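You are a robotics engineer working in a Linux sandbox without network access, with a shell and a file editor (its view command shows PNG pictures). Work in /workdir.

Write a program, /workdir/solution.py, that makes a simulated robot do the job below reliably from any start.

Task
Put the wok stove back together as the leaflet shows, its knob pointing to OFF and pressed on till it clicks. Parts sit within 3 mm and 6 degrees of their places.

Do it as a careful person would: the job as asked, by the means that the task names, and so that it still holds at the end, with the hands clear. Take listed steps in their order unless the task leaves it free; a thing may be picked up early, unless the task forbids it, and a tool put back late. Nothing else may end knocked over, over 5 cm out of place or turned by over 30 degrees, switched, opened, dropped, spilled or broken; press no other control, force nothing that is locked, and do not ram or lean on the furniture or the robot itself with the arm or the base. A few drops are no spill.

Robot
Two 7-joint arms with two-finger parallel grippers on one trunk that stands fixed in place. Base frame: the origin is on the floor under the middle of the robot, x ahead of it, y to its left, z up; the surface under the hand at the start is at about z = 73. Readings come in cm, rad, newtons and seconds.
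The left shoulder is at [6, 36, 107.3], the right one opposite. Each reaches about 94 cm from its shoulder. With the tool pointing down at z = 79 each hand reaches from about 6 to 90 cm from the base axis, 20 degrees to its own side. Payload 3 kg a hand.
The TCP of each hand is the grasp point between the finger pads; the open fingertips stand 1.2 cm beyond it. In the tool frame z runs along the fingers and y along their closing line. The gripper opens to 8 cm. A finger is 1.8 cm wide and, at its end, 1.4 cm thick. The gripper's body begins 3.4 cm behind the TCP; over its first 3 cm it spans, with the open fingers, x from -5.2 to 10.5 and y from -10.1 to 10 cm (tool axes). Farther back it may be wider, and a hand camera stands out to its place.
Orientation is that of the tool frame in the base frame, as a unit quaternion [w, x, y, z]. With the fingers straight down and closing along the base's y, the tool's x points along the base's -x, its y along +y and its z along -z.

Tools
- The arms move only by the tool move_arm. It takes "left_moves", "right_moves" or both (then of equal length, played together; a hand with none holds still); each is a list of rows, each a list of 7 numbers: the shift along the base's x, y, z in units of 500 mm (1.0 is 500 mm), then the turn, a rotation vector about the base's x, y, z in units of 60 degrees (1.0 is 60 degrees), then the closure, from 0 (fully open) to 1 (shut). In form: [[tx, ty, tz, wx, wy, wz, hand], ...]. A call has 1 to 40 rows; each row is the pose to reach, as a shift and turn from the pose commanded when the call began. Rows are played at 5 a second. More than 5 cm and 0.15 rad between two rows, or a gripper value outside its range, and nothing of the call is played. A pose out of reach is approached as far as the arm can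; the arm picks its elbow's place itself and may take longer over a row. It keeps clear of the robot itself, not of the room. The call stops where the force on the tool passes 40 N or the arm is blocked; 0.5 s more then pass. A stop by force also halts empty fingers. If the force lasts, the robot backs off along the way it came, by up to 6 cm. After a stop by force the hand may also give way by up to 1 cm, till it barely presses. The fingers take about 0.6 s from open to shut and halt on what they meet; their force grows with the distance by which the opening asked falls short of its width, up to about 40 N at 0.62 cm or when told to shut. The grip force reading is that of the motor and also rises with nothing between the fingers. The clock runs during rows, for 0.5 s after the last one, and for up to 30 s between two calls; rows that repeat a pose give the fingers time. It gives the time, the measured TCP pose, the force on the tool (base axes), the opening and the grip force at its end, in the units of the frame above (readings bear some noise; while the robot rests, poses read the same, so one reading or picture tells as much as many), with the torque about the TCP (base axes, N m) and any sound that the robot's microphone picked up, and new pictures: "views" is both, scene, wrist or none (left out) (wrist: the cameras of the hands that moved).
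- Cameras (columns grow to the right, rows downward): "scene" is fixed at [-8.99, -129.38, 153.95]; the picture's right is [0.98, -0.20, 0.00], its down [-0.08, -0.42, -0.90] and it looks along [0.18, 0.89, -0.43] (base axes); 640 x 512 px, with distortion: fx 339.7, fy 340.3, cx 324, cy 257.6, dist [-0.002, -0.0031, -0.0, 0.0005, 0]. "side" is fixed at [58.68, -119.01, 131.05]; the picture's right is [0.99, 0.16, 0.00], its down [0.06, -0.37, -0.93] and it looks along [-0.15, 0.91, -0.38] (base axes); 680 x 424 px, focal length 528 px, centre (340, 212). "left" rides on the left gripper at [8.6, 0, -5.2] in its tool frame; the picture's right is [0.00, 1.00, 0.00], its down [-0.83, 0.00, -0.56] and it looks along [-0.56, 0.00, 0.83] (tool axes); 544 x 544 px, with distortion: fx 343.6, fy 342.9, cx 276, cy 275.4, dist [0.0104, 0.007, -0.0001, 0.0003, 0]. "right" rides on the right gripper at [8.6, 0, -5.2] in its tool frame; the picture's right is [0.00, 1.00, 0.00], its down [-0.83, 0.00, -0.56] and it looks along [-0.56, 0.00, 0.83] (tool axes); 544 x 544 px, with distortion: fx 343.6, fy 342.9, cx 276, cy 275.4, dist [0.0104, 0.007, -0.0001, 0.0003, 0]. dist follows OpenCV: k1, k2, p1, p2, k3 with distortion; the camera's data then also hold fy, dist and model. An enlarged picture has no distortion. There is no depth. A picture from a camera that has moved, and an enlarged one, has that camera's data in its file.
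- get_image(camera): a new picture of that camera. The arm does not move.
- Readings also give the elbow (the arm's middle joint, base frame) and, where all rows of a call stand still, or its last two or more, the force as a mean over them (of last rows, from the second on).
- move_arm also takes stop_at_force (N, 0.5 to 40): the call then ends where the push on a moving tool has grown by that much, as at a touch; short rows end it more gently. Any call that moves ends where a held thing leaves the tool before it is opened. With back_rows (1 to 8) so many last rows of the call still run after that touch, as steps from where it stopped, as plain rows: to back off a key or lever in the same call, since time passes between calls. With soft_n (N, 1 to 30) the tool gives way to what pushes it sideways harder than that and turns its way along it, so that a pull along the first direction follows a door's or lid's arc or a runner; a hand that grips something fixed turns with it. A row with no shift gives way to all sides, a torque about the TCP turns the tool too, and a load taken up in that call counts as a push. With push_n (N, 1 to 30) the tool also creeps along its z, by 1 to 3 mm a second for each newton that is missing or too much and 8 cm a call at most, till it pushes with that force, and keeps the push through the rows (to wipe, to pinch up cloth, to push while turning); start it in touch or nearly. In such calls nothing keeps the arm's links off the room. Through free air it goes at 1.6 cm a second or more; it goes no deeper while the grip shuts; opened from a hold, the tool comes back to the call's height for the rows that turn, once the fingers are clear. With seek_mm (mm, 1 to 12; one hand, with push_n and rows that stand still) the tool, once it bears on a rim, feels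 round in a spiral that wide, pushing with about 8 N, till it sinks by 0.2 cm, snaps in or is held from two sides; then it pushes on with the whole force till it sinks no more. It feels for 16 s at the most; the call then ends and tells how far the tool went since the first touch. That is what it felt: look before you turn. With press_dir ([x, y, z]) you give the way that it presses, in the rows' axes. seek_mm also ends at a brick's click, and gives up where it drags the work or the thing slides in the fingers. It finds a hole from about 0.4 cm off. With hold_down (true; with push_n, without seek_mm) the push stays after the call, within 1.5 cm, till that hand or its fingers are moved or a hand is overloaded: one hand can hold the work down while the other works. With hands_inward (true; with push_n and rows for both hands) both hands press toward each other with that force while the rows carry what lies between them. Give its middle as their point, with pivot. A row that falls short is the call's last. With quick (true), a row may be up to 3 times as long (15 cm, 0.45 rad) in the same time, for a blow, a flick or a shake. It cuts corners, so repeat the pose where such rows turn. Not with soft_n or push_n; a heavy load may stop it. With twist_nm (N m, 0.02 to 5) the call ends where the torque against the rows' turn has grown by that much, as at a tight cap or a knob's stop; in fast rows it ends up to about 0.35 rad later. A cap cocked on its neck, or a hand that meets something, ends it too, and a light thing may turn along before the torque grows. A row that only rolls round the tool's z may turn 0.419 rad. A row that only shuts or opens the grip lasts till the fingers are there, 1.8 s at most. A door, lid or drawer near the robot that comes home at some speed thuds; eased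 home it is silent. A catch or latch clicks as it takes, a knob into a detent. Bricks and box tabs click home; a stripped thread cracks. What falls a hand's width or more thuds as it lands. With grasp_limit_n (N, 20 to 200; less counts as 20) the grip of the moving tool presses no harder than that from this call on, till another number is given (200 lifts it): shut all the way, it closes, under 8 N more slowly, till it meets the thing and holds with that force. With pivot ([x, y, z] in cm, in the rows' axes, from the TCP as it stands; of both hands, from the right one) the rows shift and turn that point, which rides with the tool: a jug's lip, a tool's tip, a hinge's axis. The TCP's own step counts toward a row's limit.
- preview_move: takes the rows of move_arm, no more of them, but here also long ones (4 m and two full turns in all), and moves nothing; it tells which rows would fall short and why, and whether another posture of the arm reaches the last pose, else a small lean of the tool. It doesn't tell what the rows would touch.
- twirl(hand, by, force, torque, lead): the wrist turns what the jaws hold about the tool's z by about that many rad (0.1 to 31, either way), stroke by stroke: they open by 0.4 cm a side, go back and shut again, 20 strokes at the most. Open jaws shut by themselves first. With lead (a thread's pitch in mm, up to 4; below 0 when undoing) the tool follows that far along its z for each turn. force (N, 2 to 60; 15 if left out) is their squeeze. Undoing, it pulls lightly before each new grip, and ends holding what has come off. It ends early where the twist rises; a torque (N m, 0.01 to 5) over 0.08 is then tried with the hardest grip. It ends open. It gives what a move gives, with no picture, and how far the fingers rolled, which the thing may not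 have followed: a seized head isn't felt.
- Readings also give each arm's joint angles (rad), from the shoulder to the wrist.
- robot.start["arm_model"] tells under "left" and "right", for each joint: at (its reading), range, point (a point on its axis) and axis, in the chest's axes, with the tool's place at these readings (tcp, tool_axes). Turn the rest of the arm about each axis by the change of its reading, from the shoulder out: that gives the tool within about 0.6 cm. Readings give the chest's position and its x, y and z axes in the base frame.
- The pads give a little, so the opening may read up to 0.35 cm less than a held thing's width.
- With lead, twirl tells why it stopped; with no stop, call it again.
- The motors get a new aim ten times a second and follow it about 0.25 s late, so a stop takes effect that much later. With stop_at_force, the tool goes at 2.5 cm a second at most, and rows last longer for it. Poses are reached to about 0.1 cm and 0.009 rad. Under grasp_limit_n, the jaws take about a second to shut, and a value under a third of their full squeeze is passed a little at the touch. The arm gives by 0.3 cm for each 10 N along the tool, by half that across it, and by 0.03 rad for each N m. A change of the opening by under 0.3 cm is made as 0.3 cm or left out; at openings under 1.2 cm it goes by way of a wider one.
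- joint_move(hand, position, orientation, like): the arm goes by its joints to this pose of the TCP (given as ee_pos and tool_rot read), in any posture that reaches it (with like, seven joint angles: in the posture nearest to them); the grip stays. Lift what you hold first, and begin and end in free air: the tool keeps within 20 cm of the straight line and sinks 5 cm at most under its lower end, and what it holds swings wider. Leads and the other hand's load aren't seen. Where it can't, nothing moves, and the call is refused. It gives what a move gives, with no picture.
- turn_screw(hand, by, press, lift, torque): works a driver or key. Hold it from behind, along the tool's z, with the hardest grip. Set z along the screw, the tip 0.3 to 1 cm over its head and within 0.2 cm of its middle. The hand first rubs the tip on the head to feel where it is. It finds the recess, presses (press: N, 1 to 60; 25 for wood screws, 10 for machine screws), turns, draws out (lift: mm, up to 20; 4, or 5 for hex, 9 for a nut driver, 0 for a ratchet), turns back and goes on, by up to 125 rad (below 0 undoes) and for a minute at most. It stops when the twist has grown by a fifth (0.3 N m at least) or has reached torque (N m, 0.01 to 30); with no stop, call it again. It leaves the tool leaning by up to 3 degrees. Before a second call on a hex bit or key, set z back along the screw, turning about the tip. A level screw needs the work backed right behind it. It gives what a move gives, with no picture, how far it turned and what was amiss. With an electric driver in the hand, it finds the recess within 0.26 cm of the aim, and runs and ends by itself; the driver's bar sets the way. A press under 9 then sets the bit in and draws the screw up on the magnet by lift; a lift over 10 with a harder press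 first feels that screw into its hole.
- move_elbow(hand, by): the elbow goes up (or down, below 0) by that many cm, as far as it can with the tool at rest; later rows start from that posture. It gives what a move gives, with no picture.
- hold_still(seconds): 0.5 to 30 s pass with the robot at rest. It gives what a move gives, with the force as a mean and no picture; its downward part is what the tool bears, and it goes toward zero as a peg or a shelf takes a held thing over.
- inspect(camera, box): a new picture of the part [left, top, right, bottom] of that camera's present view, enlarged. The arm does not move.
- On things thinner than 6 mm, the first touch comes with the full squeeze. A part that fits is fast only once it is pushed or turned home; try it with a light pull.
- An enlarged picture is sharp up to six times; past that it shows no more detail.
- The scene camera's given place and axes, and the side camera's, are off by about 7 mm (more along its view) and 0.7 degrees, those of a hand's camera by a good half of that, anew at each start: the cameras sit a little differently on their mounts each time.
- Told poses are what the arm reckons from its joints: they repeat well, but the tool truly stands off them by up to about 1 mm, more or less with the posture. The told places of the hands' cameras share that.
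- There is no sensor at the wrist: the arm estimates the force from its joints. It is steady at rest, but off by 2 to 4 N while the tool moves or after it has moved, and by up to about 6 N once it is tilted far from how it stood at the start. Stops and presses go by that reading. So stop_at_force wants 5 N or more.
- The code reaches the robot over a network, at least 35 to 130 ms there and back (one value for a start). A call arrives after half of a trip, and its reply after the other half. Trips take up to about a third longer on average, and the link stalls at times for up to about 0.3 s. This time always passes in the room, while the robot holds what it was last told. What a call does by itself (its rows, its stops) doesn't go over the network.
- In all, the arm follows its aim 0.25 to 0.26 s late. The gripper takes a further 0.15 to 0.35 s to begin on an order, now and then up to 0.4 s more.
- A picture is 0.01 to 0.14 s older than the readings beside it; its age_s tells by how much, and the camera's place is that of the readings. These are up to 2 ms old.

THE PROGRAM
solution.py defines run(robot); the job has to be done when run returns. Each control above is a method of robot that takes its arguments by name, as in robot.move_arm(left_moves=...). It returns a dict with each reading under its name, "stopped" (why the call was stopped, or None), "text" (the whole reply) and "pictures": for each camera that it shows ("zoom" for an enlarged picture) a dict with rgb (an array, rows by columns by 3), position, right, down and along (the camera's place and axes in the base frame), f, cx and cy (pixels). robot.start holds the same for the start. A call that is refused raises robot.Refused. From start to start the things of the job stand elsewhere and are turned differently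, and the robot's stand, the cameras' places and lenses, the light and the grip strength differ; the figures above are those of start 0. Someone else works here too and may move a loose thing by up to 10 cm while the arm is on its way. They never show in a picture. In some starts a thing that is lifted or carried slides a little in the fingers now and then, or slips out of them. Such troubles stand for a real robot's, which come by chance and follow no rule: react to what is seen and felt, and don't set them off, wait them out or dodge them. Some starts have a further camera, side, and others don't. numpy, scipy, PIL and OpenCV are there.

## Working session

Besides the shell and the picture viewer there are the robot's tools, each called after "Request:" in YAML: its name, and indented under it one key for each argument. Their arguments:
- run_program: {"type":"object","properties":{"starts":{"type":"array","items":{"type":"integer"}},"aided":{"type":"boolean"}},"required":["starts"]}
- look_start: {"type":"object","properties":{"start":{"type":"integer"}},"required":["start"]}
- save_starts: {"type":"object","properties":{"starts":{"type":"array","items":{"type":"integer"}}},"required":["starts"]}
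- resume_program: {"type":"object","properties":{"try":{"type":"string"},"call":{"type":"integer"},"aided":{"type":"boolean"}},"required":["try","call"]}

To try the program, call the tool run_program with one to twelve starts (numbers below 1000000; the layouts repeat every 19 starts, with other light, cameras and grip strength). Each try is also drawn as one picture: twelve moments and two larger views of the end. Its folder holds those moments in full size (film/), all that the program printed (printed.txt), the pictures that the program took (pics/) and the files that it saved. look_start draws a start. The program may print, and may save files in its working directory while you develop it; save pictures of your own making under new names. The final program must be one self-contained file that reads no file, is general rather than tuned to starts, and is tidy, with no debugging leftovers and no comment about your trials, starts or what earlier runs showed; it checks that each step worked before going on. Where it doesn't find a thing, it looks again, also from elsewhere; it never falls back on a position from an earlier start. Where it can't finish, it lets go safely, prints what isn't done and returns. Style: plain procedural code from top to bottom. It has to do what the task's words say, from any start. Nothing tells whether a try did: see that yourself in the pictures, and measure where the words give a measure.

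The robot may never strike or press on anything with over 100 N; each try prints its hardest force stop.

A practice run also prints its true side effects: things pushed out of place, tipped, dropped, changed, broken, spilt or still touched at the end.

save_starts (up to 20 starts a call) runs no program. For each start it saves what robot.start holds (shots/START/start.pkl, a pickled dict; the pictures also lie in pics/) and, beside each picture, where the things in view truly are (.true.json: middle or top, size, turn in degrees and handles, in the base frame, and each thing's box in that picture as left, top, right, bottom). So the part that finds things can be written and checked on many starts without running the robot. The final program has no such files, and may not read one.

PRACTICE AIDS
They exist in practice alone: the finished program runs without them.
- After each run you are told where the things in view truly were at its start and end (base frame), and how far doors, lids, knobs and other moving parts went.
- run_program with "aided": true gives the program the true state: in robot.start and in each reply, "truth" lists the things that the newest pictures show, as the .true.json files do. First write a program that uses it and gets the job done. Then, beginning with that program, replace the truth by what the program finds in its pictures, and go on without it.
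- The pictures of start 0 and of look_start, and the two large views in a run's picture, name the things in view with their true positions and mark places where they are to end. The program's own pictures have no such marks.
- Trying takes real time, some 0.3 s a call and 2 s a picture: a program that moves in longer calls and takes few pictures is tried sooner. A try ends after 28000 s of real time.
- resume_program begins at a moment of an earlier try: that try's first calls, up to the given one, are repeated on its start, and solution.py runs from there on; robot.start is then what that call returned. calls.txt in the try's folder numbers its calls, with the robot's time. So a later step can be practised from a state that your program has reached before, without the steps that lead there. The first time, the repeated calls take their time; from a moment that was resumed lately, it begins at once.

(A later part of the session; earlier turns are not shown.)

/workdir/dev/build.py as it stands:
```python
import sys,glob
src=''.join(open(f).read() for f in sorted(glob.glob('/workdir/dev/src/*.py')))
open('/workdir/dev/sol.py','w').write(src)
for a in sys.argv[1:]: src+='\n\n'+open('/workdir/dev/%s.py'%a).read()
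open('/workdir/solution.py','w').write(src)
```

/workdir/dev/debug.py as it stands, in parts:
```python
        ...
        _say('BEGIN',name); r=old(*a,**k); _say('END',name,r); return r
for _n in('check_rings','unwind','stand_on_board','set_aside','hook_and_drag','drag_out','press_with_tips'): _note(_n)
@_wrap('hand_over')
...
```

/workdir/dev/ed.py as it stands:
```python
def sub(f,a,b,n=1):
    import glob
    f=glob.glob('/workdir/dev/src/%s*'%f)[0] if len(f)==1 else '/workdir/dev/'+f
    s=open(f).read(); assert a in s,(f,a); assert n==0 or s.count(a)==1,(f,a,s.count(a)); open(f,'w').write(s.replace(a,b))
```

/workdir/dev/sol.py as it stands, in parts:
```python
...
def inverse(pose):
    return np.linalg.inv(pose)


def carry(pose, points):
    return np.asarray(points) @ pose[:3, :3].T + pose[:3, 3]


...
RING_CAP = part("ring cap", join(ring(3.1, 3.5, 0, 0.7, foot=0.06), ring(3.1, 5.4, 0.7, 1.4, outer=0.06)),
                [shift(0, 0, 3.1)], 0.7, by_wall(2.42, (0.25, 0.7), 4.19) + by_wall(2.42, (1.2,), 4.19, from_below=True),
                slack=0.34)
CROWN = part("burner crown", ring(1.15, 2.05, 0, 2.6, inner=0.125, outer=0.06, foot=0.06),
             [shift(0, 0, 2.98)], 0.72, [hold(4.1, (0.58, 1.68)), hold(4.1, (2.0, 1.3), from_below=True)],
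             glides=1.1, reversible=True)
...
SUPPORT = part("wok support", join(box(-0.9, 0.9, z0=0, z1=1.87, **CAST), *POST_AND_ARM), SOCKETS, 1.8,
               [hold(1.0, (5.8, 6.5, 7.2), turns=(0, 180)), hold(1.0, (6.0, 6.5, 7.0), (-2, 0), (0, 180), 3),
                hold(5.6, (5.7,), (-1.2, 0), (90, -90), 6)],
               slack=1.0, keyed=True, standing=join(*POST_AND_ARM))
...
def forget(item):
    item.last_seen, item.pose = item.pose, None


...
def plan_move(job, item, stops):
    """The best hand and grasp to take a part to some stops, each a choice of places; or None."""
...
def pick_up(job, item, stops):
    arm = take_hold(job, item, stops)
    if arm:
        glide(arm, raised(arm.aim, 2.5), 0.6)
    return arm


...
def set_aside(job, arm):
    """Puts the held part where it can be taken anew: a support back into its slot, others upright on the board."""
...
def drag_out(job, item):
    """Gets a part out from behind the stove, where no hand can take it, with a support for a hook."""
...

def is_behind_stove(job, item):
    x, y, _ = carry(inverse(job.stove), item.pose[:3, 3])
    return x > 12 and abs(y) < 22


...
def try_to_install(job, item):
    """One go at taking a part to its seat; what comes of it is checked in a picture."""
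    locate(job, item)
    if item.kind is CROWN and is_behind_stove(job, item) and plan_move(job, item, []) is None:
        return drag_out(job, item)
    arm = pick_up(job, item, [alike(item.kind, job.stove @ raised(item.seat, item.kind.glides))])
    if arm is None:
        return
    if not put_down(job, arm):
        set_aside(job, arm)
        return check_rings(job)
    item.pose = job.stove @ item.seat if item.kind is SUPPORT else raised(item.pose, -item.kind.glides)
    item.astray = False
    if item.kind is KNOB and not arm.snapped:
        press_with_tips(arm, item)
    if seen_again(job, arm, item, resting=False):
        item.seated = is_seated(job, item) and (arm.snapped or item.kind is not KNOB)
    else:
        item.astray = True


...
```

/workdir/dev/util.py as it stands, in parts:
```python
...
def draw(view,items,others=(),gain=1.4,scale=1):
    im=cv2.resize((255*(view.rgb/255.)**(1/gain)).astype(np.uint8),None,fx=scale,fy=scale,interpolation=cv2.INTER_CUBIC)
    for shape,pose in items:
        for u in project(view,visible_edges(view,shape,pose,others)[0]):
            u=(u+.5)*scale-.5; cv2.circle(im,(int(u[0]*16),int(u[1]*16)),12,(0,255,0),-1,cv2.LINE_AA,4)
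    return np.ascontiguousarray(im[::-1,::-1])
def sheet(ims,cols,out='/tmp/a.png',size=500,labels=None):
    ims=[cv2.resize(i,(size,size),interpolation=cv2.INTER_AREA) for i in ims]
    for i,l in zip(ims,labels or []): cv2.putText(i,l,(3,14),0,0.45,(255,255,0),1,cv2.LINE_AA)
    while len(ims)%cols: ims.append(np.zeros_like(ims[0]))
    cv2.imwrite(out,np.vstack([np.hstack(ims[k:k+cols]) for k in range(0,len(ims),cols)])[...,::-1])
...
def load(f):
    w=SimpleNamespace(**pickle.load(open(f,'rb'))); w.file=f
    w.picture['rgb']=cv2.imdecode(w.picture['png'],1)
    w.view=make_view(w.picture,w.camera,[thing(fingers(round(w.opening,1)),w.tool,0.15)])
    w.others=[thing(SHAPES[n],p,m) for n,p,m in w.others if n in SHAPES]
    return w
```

Request:
run_program:
  starts: [83]

```text
start 83: the program ran to its end; ended at 271 s after 145 calls; force stops 0; side effects: none; picture: runs/039_start83/film.png
truly, at the start (base frame, cm): drip pan middle [81.6, 40.1, 75.0], turned 118.0 degrees; burner base middle [82.8, -17.5, 76.5], turned -90.0 degrees; flame ring middle [82.8, -30.5, 74.9], turned -90.0 degrees; ring cap middle [68.8, -30.5, 74.9], turned -90.0 degrees; burner crown middle [71.3, -17.5, 75.5], turned -90.0 degrees; centre cap middle [50.1, -16.6, 73.8], turned -161.0 degrees; wok support middle [63.6, 39.0, 78.8], turned 0.0 degrees; wok support middle [63.6, 33.5, 78.8], turned 0.0 degrees; wok support middle [63.6, 28.0, 78.8], turned 0.0 degrees; wok support middle [63.6, 22.5, 78.8], turned 0.0 degrees; gas knob middle [56.3, -26.0, 75.4], turned 23.0 degrees; wok stove middle [72.9, 3.0, 78.6], turned -90.0 degrees; blue draining board middle [72.3, 3.0, 74.5], turned -90.0 degrees; stove leaflet middle [99.3, -27.0, 86.3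], turned -90.0 degrees
truly, at the end (base frame, cm): drip pan middle [81.6, 40.1, 75.0], turned 118.0 degrees; burner base middle [82.8, -17.5, 76.5], turned -90.0 degrees; flame ring middle [82.8, -30.5, 74.9], turned -90.0 degrees; ring cap middle [67.2, -30.9, 74.9], turned -94.0 degrees; burner crown middle [70.1, -19.0, 75.5], turned -105.0 degrees; centre cap middle [61.1, -18.9, 75.0], turned -162.0 degrees; wok support middle [63.6, 39.0, 78.8], turned 0.0 degrees; wok support middle [63.6, 33.5, 78.8], turned 0.0 degrees; wok support middle [63.6, 28.0, 78.8], turned 0.0 degrees; wok support middle [63.6, 22.5, 78.8], turned 0.0 degrees; gas knob middle [56.3, -26.0, 75.4], turned 23.0 degrees
```

```bash
cd /workdir/dev; export OMP_NUM_THREADS=1; tail -42 ../runs/039_start83/log.txt | grep measure | cut -c1-170; python3 - <<'E'
from util import *
ims=[];lab=[]
for f in sorted(glob.glob('/workdir/runs/039_start83/v*.pkl')):
    w=load(f)
    if w.pose[2,3]>95 and not w.held: ims.append(draw(w.view,[])); lab.append(f[-24:])
sheet(ims,3,size=520,labels=lab)
E
```

```text
[64 108s]   measure wok support [0.78] OK [64.85 22.41 74.23] t0.0 h-0.1 moved [ 0.01 -0.01 -0.  ] 0.0deg
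[65 108s]   measure wok support [0.52, 0.52] OK [64.87 33.44 74.23] t0.0 h-0.7 moved [ 0.29  0.08 -0.  ] 0.0deg
[66 108s]   measure wok support [0.63, 0.63] OK [64.86 27.91 74.23] t0.0 h0.3 moved [ 0.01 -0.19 -0.  ] 0.0deg
[67 108s]   measure wok support [0.52, 0.52] OK [64.87 38.91 74.23] t0.0 h0.3 moved [-0.05 -0.06 -0.  ] 0.0deg
[71 121s]   measure ring cap [0.8] OK [ 68.82 -30.49  74.25] t0.1 h0.5 moved [-0.04  0.03  0.09] 0.2deg
[74 125s]   measure ring cap [0.8] OK [ 68.84 -30.49  74.26] t0.1 h1.3 moved [ 0.02 -0.    0.01] 0.1deg
[80 136s]   measure ring cap [0.75] OK [ 57.98  -0.23 102.1 ] t89.8 h0.0 moved [ 0.01 -0.15 -0.11] 0.1deg
[82 140s]   measure ring cap [0.73, 0.57] OK [ 58.01  -0.16 102.23] t90.4 h0.4 moved [0.03 0.07 0.13] 0.7deg
[84 143s]   measure ring cap [0.67, 0.68, 0.54] OK [ 57.99  -0.08 102.24] t90.1 h0.6 moved [0.01 0.15 0.14] 0.6deg
[95 168s]   measure burner crown [0.86] OK [ 71.32 -17.48  74.28] t0.0 h-0.1 moved [-0.06 -0.01  0.19] 0.1deg
[98 172s]   measure burner crown [0.89] OK [ 71.33 -17.47  74.28] t0.2 h0.0 moved [ 0.01  0.02 -0.  ] 0.1deg
[105 184s]   measure burner crown [0.92] OK [ 58.03  -0.16 102.07] t90.2 h0.4 moved [ 0.   -0.15 -0.08] 0.1deg
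[108 192s]   measure burner crown [0.83] OK [ 58.08  -0.07 102.18] t89.9 h-0.1 moved [0.05 0.1  0.11] 0.3deg
[110 194s]   measure burner crown [0.75] OK [ 58.05  -0.02 102.19] t90.0 h-0.1 moved [0.02 0.15 0.12] 0.3deg
[122 221s]   measure centre cap [0.87] OK [ 50.15 -16.62  73.05] t0.0 h0.4 moved [ 0.05 -0.08  0.15] 1.3deg
[125 224s]   measure centre cap [0.82] OK [ 50.15 -16.57  73.06] t0.1 h0.6 moved [0.   0.05 0.01] 0.1deg
[131 236s]   measure centre cap [0.83] OK [ 58.1   -0.23 102.  ] t90.1 h-0.1 moved [ 0.07 -0.17 -0.18] 0.0deg
[133 241s]   measure centre cap [0.68, 0.67, 0.44] OK [ 58.16  -0.32 102.15] t90.3 h0.5 moved [ 0.06 -0.09  0.15] 0.6deg
[135 244s]   measure centre cap [0.69, 0.69, 0.37] OK [ 58.07  -0.17 102.21] t89.8 h-0.4 moved [-0.03  0.06  0.22] 0.4deg
```

View /tmp/a.png

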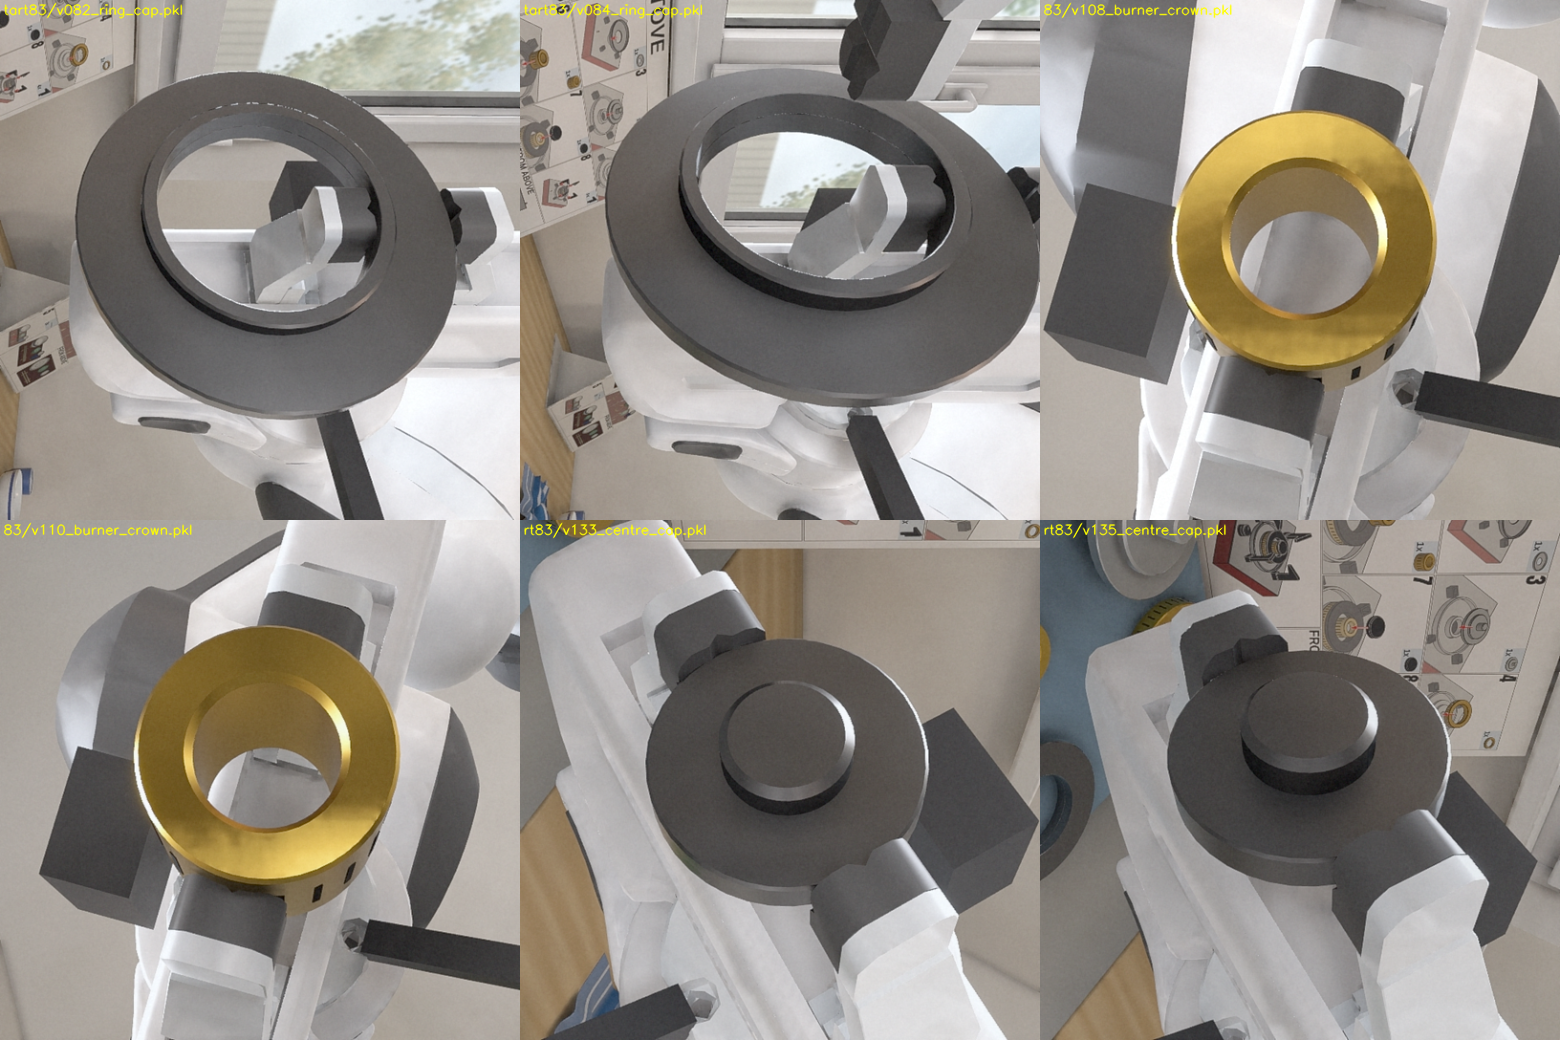

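```bash
cd /workdir
python3 dev/build.py debug droptest; cat dev/odd.py
```

```text
import sys,glob,re,numpy as np
for d in sorted(glob.glob('/workdir/runs/%s*'%sys.argv[1])):
    L=(open(d+'/printed.txt').read()+open(d+'/log.txt').read()).split('\n'); s=int(d.split('start')[1]); print('==',d[14:],'layout',s%19,L[-2][:40] if len(L)>1 else '')
    started=False; nos=0
    for l in L:
        if ' plan ' in l: started=True
        show=False
        if not l.startswith('['): show=bool(l.strip())
        elif any(k in l for k in('STOP','FAILED','NOT SEATED','None','CHANGED','DROPPED','SHORT','END ')): show=True
        elif 'SOUND' in l: show='snap' not in l
        elif started and 'survey' in l: show=True
        elif started and ' measure ' in l:
            m=np.array(re.search(r'moved \[(.*?)\]',l).group(1).split(),float); deg=float(re.search(r'([\d.]+)deg',l).group(1))
            show=' NO ' in l or np.linalg.norm(m)>0.7 or deg>3
        elif ' stove ' in l: show=float(l.split('stove ')[1][:4])<0.56
        elif 'lower short' in l: show=abs(float(l.split('short ')[1].split()[0]))>0.15
        elif ' plan ' in l: show=float(l.split('cost ')[1].split()[0])>9
        if show: print('  ',l.replace('stopped in row','row').replace('the force on the tool changed by as much as was asked; the commanded pose now lies on the row\'s line, as far along as the tool got','force')[:190])
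    if not any('snap' in l for l in L): print('   !! no snap')
```

Request:
run_program:
  starts: [20]

```text
start 20: the program ran to its end; ended at 694 s after 296 calls; force stops 0; side effects: none; picture: runs/040_start20/film.png
truly, at the start (base frame, cm): drip pan middle [79.8, 38.3, 75.0], turned -118.0 degrees; burner base middle [82.8, -17.5, 76.5], turned -90.0 degrees; flame ring middle [82.8, -30.5, 74.9], turned -90.0 degrees; ring cap middle [68.8, -30.5, 74.9], turned -90.0 degrees; burner crown middle [71.3, -17.5, 75.5], turned -90.0 degrees; centre cap middle [52.3, 2.2, 73.8], turned 167.0 degrees; wok support middle [63.6, 39.0, 78.8], turned 0.0 degrees; wok support middle [63.6, 33.5, 78.8], turned 0.0 degrees; wok support middle [63.6, 28.0, 78.8], turned 0.0 degrees; wok support middle [63.6, 22.5, 78.8], turned 0.0 degrees; gas knob middle [59.2, -33.0, 75.4], turned 15.0 degrees; wok stove middle [72.9, 3.0, 78.6], turned -90.0 degrees
truly, at the end (base frame, cm): drip pan middle [74.2, 3.0, 82.0], turned -134.0 degrees; burner base middle [74.1, 3.0, 83.6], turned -96.0 degrees; flame ring middle [74.0, 3.0, 84.3], turned -96.0 degrees; ring cap middle [71.7, -18.5, 74.9], turned 86.0 degrees; burner crown middle [71.5, -17.8, 75.5], turned -89.0 degrees; centre cap middle [52.3, 2.2, 73.8], turned 167.0 degrees; wok support middle [63.6, 39.0, 78.8], turned 0.0 degrees; wok support middle [63.6, 33.5, 78.8], turned 0.0 degrees; wok support middle [63.6, 28.0, 78.8], turned 0.0 degrees; wok support middle [63.6, 22.5, 78.8], turned 0.0 degrees; gas knob middle [59.2, -33.0, 75.4], turned 15.0 degrees
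Not done: the ring cap could not be brought into its seat. Still to go on: ring cap, burner crown, centre cap, gas knob
```

```bash
cd /workdir; python3 dev/odd.py 040 | cut -c1-170 | head -70; cd dev; OMP_NUM_THREADS=1 python3 - <<'E'
from util import *
fs=sorted(glob.glob('/workdir/runs/040_start20/v*ring_cap.pkl'))
fs=[f for f in fs if int(f.split('/v')[1][:3])>215][:6]
ims=[];lab=[]
for f in fs:
    w=load(f); ims.append(draw(w.view,[] if w.pose is None else [(RING_CAP.shape,w.pose)],w.others[2:] if w.pose is None else w.others)); lab.append(f[-24:])
sheet(ims,3,size=480,labels=lab)
E
```

```text
== 040_start20 layout 1 [296 694s] cpu 305
   Not done: the ring cap could not be brought into its seat. Still to go on: ring cap, burner crown, centre cap, gas knob
   [82 134s] SOUND heard thud
   [83 136s] DROPPED on purpose drip pan [78.2  36.56 86.61]
   [90 159s] END rummage drip pan [  78.2    36.56 -170.    -30.  ] [78.72 32.5  74.04] t1.0 h-169.6 13s
   [133 229s] DROPPED on purpose burner base [75.51  0.03 89.64]
   [140 262s] END rummage burner base [  75.51    0.03 -170.    -30.  ] [77.09 -1.37 81.61] t0.0 h104.6 20s
   [183 328s] DROPPED on purpose flame ring [ 76.79 -11.35  90.55]
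   [188 337s]   measure flame ring [0.71, 0.75] OK [85.13 -4.98 85.62] t81.5 h-63.3 moved [-0.37 -0.16  1.67] 0.3deg
   [189 337s]   measure flame ring [0.79] OK [86.71 -4.22 84.53] t98.5 h-10.0 moved [-0.42 -0.59  0.97] 2.5deg
   [191 353s]   measure flame ring [0.41, 0.75] OK [86.59 -4.2  83.59] t102.4 h-7.1 moved [-0.12  0.01 -0.94] 3.9deg
   [192 353s]   measure flame ring [0.57, 0.57, 0.73] OK [ 78.05 -12.62  77.88] t48.3 h-99.0 moved [-0.01  1.01 -0.49] 179.4deg
   [194 357s] END rummage flame ring [ 76.79 -11.35 170.   -30.  ] [ 78.04 -12.68  77.85] t48.3 h-99.1 17s
   [236 421s] DROPPED on purpose ring cap [69.39 -1.71 90.08]
   [241 429s]   measure ring cap [0.56, 0.56, 0.75] OK [ 71.41 -18.6   75.35] t179.6 h52.4 moved [ 0.01 -0.07  1.94] 177.7deg
   [243 452s] END rummage ring cap [ 69.39  -1.71 170.   -30.  ] [ 71.38 -18.65  75.35] t179.7 h52.4 22s
   [243 452s] plan ring cap None
   [243 452s] plan ring cap None
   [243 452s] PICK FAILED ring cap None
   [246 461s]   measure ring cap [0.64, 0.64, 0.8] OK [ 71.4  -18.56  75.39] t178.5 h-170.0 moved [0.07 0.01 1.76] 176.4deg
   [248 474s] END rummage ring cap [ 71.38 -18.65 170.   -30.  ] [ 71.4  -18.61  75.35] t179.4 h-170.2 12s
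   [248 474s] plan ring cap None
   [248 474s] plan ring cap None
   [248 474s] PICK FAILED ring cap None
   [251 482s]   measure ring cap [0.65, 0.65, 0.79] OK [ 71.42 -18.56  75.41] t178.4 h158.1 moved [0.08 0.01 1.73] 175.8deg
   [253 494s] END rummage ring cap [ 71.4  -18.61 170.   -30.  ] [ 71.38 -18.6   75.34] t179.4 h158.2 12s
   [253 494s] plan ring cap None
   [253 494s] plan ring cap None
   [253 494s] PICK FAILED ring cap None
   [256 502s]   measure ring cap [0.65, 0.66, 0.8] OK [ 71.41 -18.56  75.41] t178.7 h-169.7 moved [0.06 0.03 1.73] 176.7deg
   [258 515s] END rummage ring cap [ 71.38 -18.6  170.   -30.  ] [ 71.39 -18.61  75.38] t179.4 h-169.5 12s
   [258 515s] plan ring cap None
   [258 515s] plan ring cap None
   [258 515s] PICK FAILED ring cap None
   [261 523s]   measure ring cap [0.66, 0.65, 0.8] OK [ 71.41 -18.56  75.43] t178.6 h-64.4 moved [ 0.07 -0.    1.78] 177.8deg
   [263 536s] END rummage ring cap [ 71.39 -18.61 170.   -30.  ] [ 71.39 -18.6   75.37] t179.4 h-64.6 12s
   [263 536s] plan ring cap None
   [263 536s] plan ring cap None
   [263 536s] PICK FAILED ring cap None
   [266 544s]   measure ring cap [0.65, 0.64, 0.79] OK [ 71.42 -18.56  75.39] t178.6 h-32.0 moved [0.07 0.01 1.74] 177.7deg
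   [268 560s] END rummage ring cap [ 71.39 -18.6  170.   -30.  ] [ 71.41 -18.61  75.37] t179.4 h-31.9 14s
   [268 560s] plan ring cap None
   [268 560s] plan ring cap None
   [268 560s] PICK FAILED ring cap None
   [271 569s]   measure ring cap [0.65, 0.65, 0.8] OK [ 71.44 -18.57  75.41] t178.6 h-64.7 moved [0.08 0.02 1.71] 176.3deg
   [273 585s] END rummage ring cap [ 71.41 -18.61 170.   -30.  ] [ 71.4  -18.62  75.33] t179.3 h-64.7 14s
   [273 585s] plan ring cap None
   [273 585s] plan ring cap None
   [273 585s] PICK FAILED ring cap None
   [276 594s]   measure ring cap [0.65, 0.65, 0.8] OK [ 71.43 -18.56  75.39] t178.3 h19.5 moved [0.07 0.01 1.69] 175.6deg
   [278 608s] END rummage ring cap [ 71.4  -18.62 170.   -30.  ] [ 71.4  -18.59  75.35] t179.4 h19.5 13s
   [278 608s] plan ring cap None
   [278 608s] plan ring cap None
   [278 608s] PICK FAILED ring cap None
   [281 616s]   measure ring cap [0.64, 0.65, 0.8] OK [ 71.42 -18.55  75.37] t178.7 h-64.6 moved [ 0.06 -0.    1.72] 178.2deg
   [283 630s] END rummage ring cap [ 71.4  -18.59 170.   -30.  ] [ 71.38 -18.61  75.34] t179.4 h-64.5 13s
   [283 630s] plan ring cap None
   [283 630s] plan ring cap None
   [283 630s] PICK FAILED ring cap None
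   [286 639s]   measure ring cap [0.67, 0.66, 0.8] OK [ 71.42 -18.58  75.41] t178.6 h-64.8 moved [0.07 0.02 1.69] 176.5deg
   [288 656s] END rummage ring cap [ 71.38 -18.61 170.   -30.  ] [ 71.41 -18.62  75.34] t179.4 h-64.7 15s
   [288 656s] plan ring cap None
   [288 656s] plan ring cap None
   [288 656s] PICK FAILED ring cap None
   [291 665s]   measure ring cap [0.67, 0.67, 0.79] OK [ 71.43 -18.56  75.42] t178.3 h-96.7 moved [0.08 0.02 1.68] 176.1deg
   [293 680s] END rummage ring cap [ 71.41 -18.62 170.   -30.  ] [ 71.39 -18.57  75.36] t179.4 h-96.9 14s
   [293 680s] plan ring cap None
   [293 680s] plan ring cap None
   [293 680s] PICK FAILED ring cap None
   !! no snap
```

View /tmp/a.png

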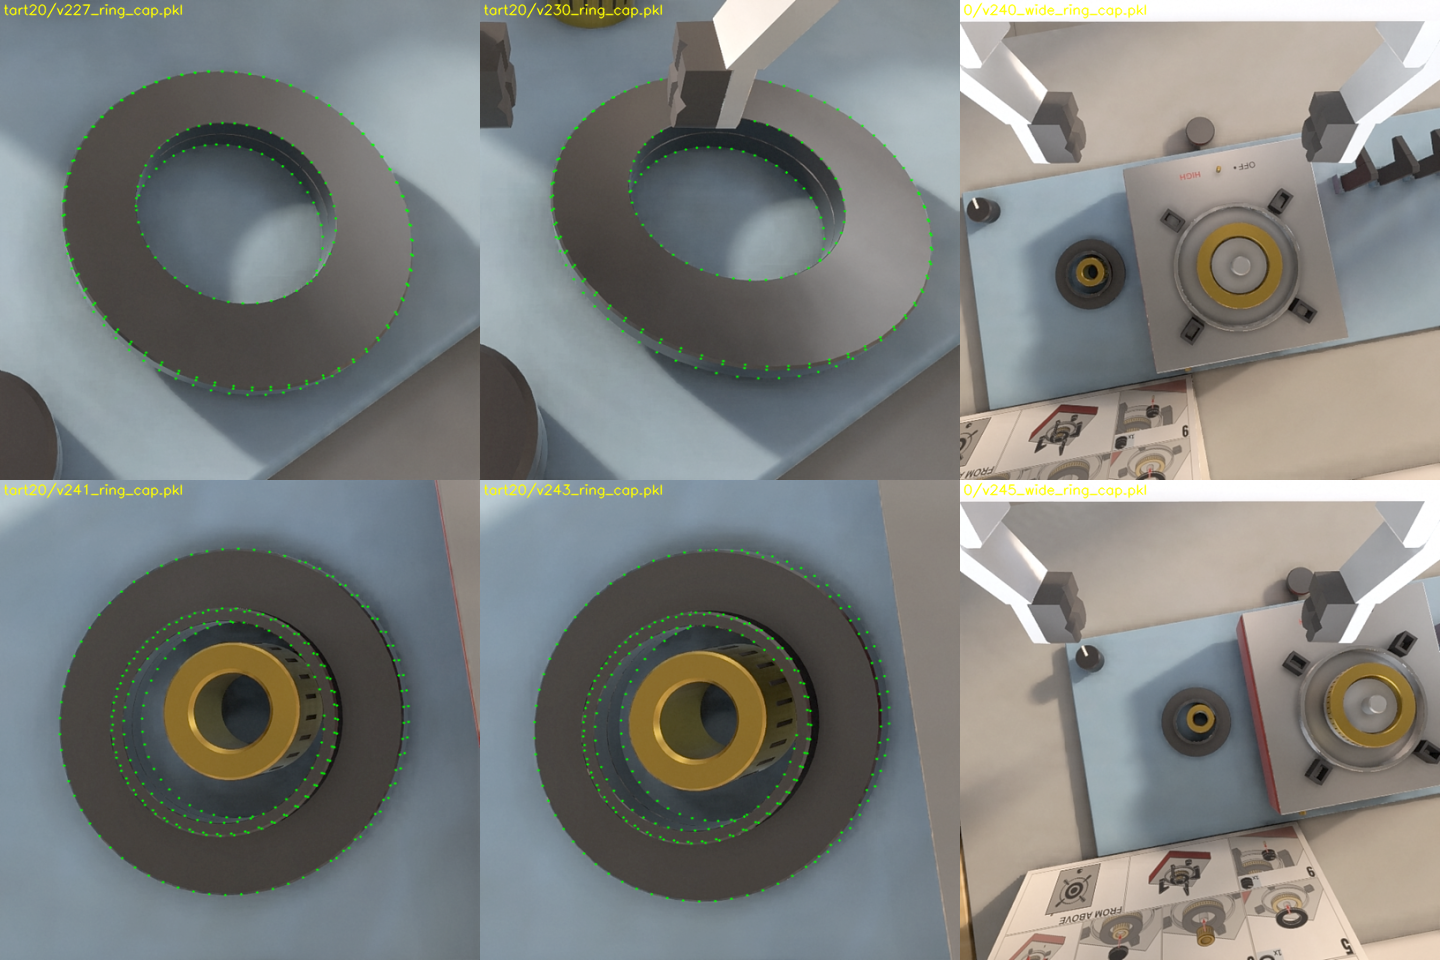

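```bash
cd /workdir/dev; python3 - <<'E'
from ed import sub
sub('g','''def is_behind_stove(job, item):
    x, y, _ = carry(inverse(job.stove), item.pose[:3, 3])
    return x > 12 and abs(y) < 22
''','''def make_room(job, item):
    """For a part that no hand can take: moves aside the loose part in the way, or drags it out, or looks again."""
    for other in job.items:
        if other is not item and not other.seated and other.pose is not None and other.kind is not SUPPORT:
            without = SimpleNamespace(**{**vars(job), "items": [one for one in job.items if one is not other]})
            if np.linalg.norm((other.pose - item.pose)[:3, 3]) < 16 and plan_move(without, item, []):
                arm = pick_up(job, other, [])
                return arm and set_aside(job, arm)
    x, y, _ = carry(inverse(job.stove), item.pose[:3, 3])
    if item.kind is CROWN and x > 12 and abs(y) < 22:
        drag_out(job, item)
    else:
        forget(item)
''')
sub('g','''    if item.kind is CROWN and is_behind_stove(job, item) and plan_move(job, item, []) is None:
        return drag_out(job, item)
''','''    if plan_move(job, item, []) is None:
        return make_room(job, item)
''')
sub('debug.py',"for _n in('check_rings',","for _n in('make_room','check_rings',")
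E
cd ..; python3 dev/build.py debug droptest
```

```text
(no output)
```

Request:
run_program:
  starts: [20]

```text
start 20: the program ran to its end; ended at 942 s after 495 calls; force stops 0; side effects: st ring cap was dropped, not set down; st pan was dropped, not set down; st base was dropped, not set down; picture: runs/041_start20/film.png
truly, at the start (base frame, cm): drip pan middle [79.8, 38.3, 75.0], turned -118.0 degrees; burner base middle [82.8, -17.5, 76.5], turned -90.0 degrees; flame ring middle [82.8, -30.5, 74.9], turned -90.0 degrees; ring cap middle [68.8, -30.5, 74.9], turned -90.0 degrees; burner crown middle [71.3, -17.5, 75.5], turned -90.0 degrees; centre cap middle [52.3, 2.2, 73.8], turned 167.0 degrees; wok support middle [63.6, 39.0, 78.8], turned 0.0 degrees; wok support middle [63.6, 33.5, 78.8], turned 0.0 degrees; wok support middle [63.6, 28.0, 78.8], turned 0.0 degrees; wok support middle [63.6, 22.5, 78.8], turned 0.0 degrees; gas knob middle [59.2, -33.0, 75.4], turned 15.0 degrees; wok stove middle [72.9, 3.0, 78.6], turned -90.0 degrees
truly, at the end (base frame, cm): drip pan middle [74.1, 3.0, 82.0], turned -122.0 degrees; burner base middle [74.1, 3.0, 83.6], turned -96.0 degrees; flame ring middle [74.1, 3.1, 84.3], turned -95.0 degrees; ring cap middle [74.1, 3.2, 85.0], turned -87.0 degrees; burner crown middle [73.1, -4.2, 84.2], turned -93.0 degrees; centre cap middle [52.3, 2.2, 73.8], turned 167.0 degrees; wok support middle [63.6, 39.0, 78.8], turned 0.0 degrees; wok support middle [63.6, 33.5, 78.8], turned 0.0 degrees; wok support middle [63.6, 28.0, 78.8], turned 0.0 degrees; wok support middle [63.6, 22.5, 78.8], turned 0.0 degrees; gas knob middle [59.2, -33.0, 75.4], turned 15.0 degrees
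Not done: the burner crown was not found. Still to go on: burner crown, centre cap, gas knob
```

```bash
cd /workdir; grep -n -A28 "purpose burner crown" runs/041_start20/log.txt | cut -c1-170; cd dev; OMP_NUM_THREADS=1 python3 - <<'E'
from util import *
fs=sorted(glob.glob('/workdir/runs/041_start20/v*crown.pkl'))
k=[i for i,f in enumerate(fs) if 'wide' in f][0]
ims=[];lab=[]
for f in fs[k:k+9]:
    w=load(f); ims.append(draw(w.view,[] if w.pose is None else [(CROWN.shape,w.pose)],w.others[2:] if w.pose is None else w.others)); lab.append(f[-28:])
sheet(ims,3,size=480,labels=lab)
E
```

```text
128:[277 517s] DROPPED on purpose burner crown [73.7  -0.02 90.04]
129-[281 523s]   measure burner crown [0.56, 0.59] OK [ 63.55 -13.34  82.94] t66.2 h-160.4 moved [ 0.25 -0.99 -0.15] 3.2deg
130-[282 523s]   measure burner crown [0.36, 0.65] OK [85.86  4.28 75.69] t75.7 h51.8 moved [-1.11  1.85 -0.11] 16.1deg
131-[283 523s]   measure burner crown [0.52, 0.76] OK [ 88.92 -14.58  76.69] t74.8 h-40.2 moved [ 0.17 -0.73  1.88] 7.2deg
132-[285 535s]   measure burner crown [0.73] OK [ 88.25 -13.81  78.32] t71.4 h-34.9 moved [-0.67  0.77  1.63] 3.3deg
133-[286 535s]   measure burner crown [0.28, 0.8] OK [87.39 -4.67 84.67] t106.4 h49.4 moved [-0.25  1.12 -0.69] 1.9deg
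134-[286 535s] END rummage burner crown [ 73.7   -0.02 170.   -30.  ] None 11s
135-[290 542s]   measure burner crown [0.87, 0.82] OK [ 84.58 -12.21  82.6 ] t54.9 h-12.3 moved [-1.61  0.39 -2.28] 177.5deg
136-[291 542s]   measure burner crown [0.83] OK [ 84.55 -10.83  83.26] t53.8 h-24.8 moved [-0.04 -0.65 -0.27] 0.6deg
137-[292 542s]   measure burner crown [0.72, 0.99] OK [88.36 -8.77 74.79] t53.9 h4.5 moved [ 0.15 -0.59 -0.31] 3.7deg
138-[293 542s]   measure burner crown [0.93, 0.92] OK [88.49 -7.84 75.  ] t53.9 h13.3 moved [-1.84  0.54 -1.71] 177.3deg
139-[295 554s]   measure burner crown [0.0, 0.0] NO [88.49 -7.84 75.  ] t53.9 h13.3 moved [0. 0. 0.] 0.0deg
140-[295 554s] END rummage burner crown [ 73.7   -0.02  20.   -15.  ] None 10s
141-[295 554s] survey (64, -1, 0, -15)
142-[298 556s]   measure burner crown [0.22, 0.56] OK [ 59.83 -35.38  71.44] t21.9 h0.9 moved [ 1.32 -4.5  -2.8 ] 21.9deg
143-[298 556s] missing ['burner crown']
144-[298 556s] survey (80, -12, 170, -35)
145-[301 565s] missing ['burner crown']
146-[301 565s] survey (80, 12, -170, -35)
147-[306 580s] missing ['burner crown']
148-[306 580s] survey (66, -22, 0, -15)
149-[311 591s]   measure burner crown [0.43, 0.54] OK [ 95.54 -41.78  73.29] t40.4 h11.0 moved [ 1.72 -1.33  0.26] 40.4deg
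150-[312 591s]   measure burner crown [0.12, 0.23] NO [ 60.25 -10.55  74.7 ] t27.3 h1.7 moved [-1.11  1.21  0.47] 27.3deg
151-[313 591s]   measure burner crown [0.52, 0.47] OK [ 94.59 -24.93  73.53] t4.2 h-0.5 moved [-0.69 -0.11  0.5 ] 4.2deg
152-[315 597s]   measure burner crown [0.48, 0.52] OK [ 94.51 -25.7   73.71] t9.0 h-0.4 moved [-0.08 -0.78  0.18] 7.7deg
153-[316 597s]   measure burner crown [0.33, 0.5] NO [ 91.9  -13.23  73.74] t41.1 h4.1 moved [-2.56  1.13  0.7 ] 41.1deg
154-[316 597s] missing ['burner crown']
155-[316 597s] survey (66, 22, 0, -15)
156-[319 605s] missing ['burner crown']
```

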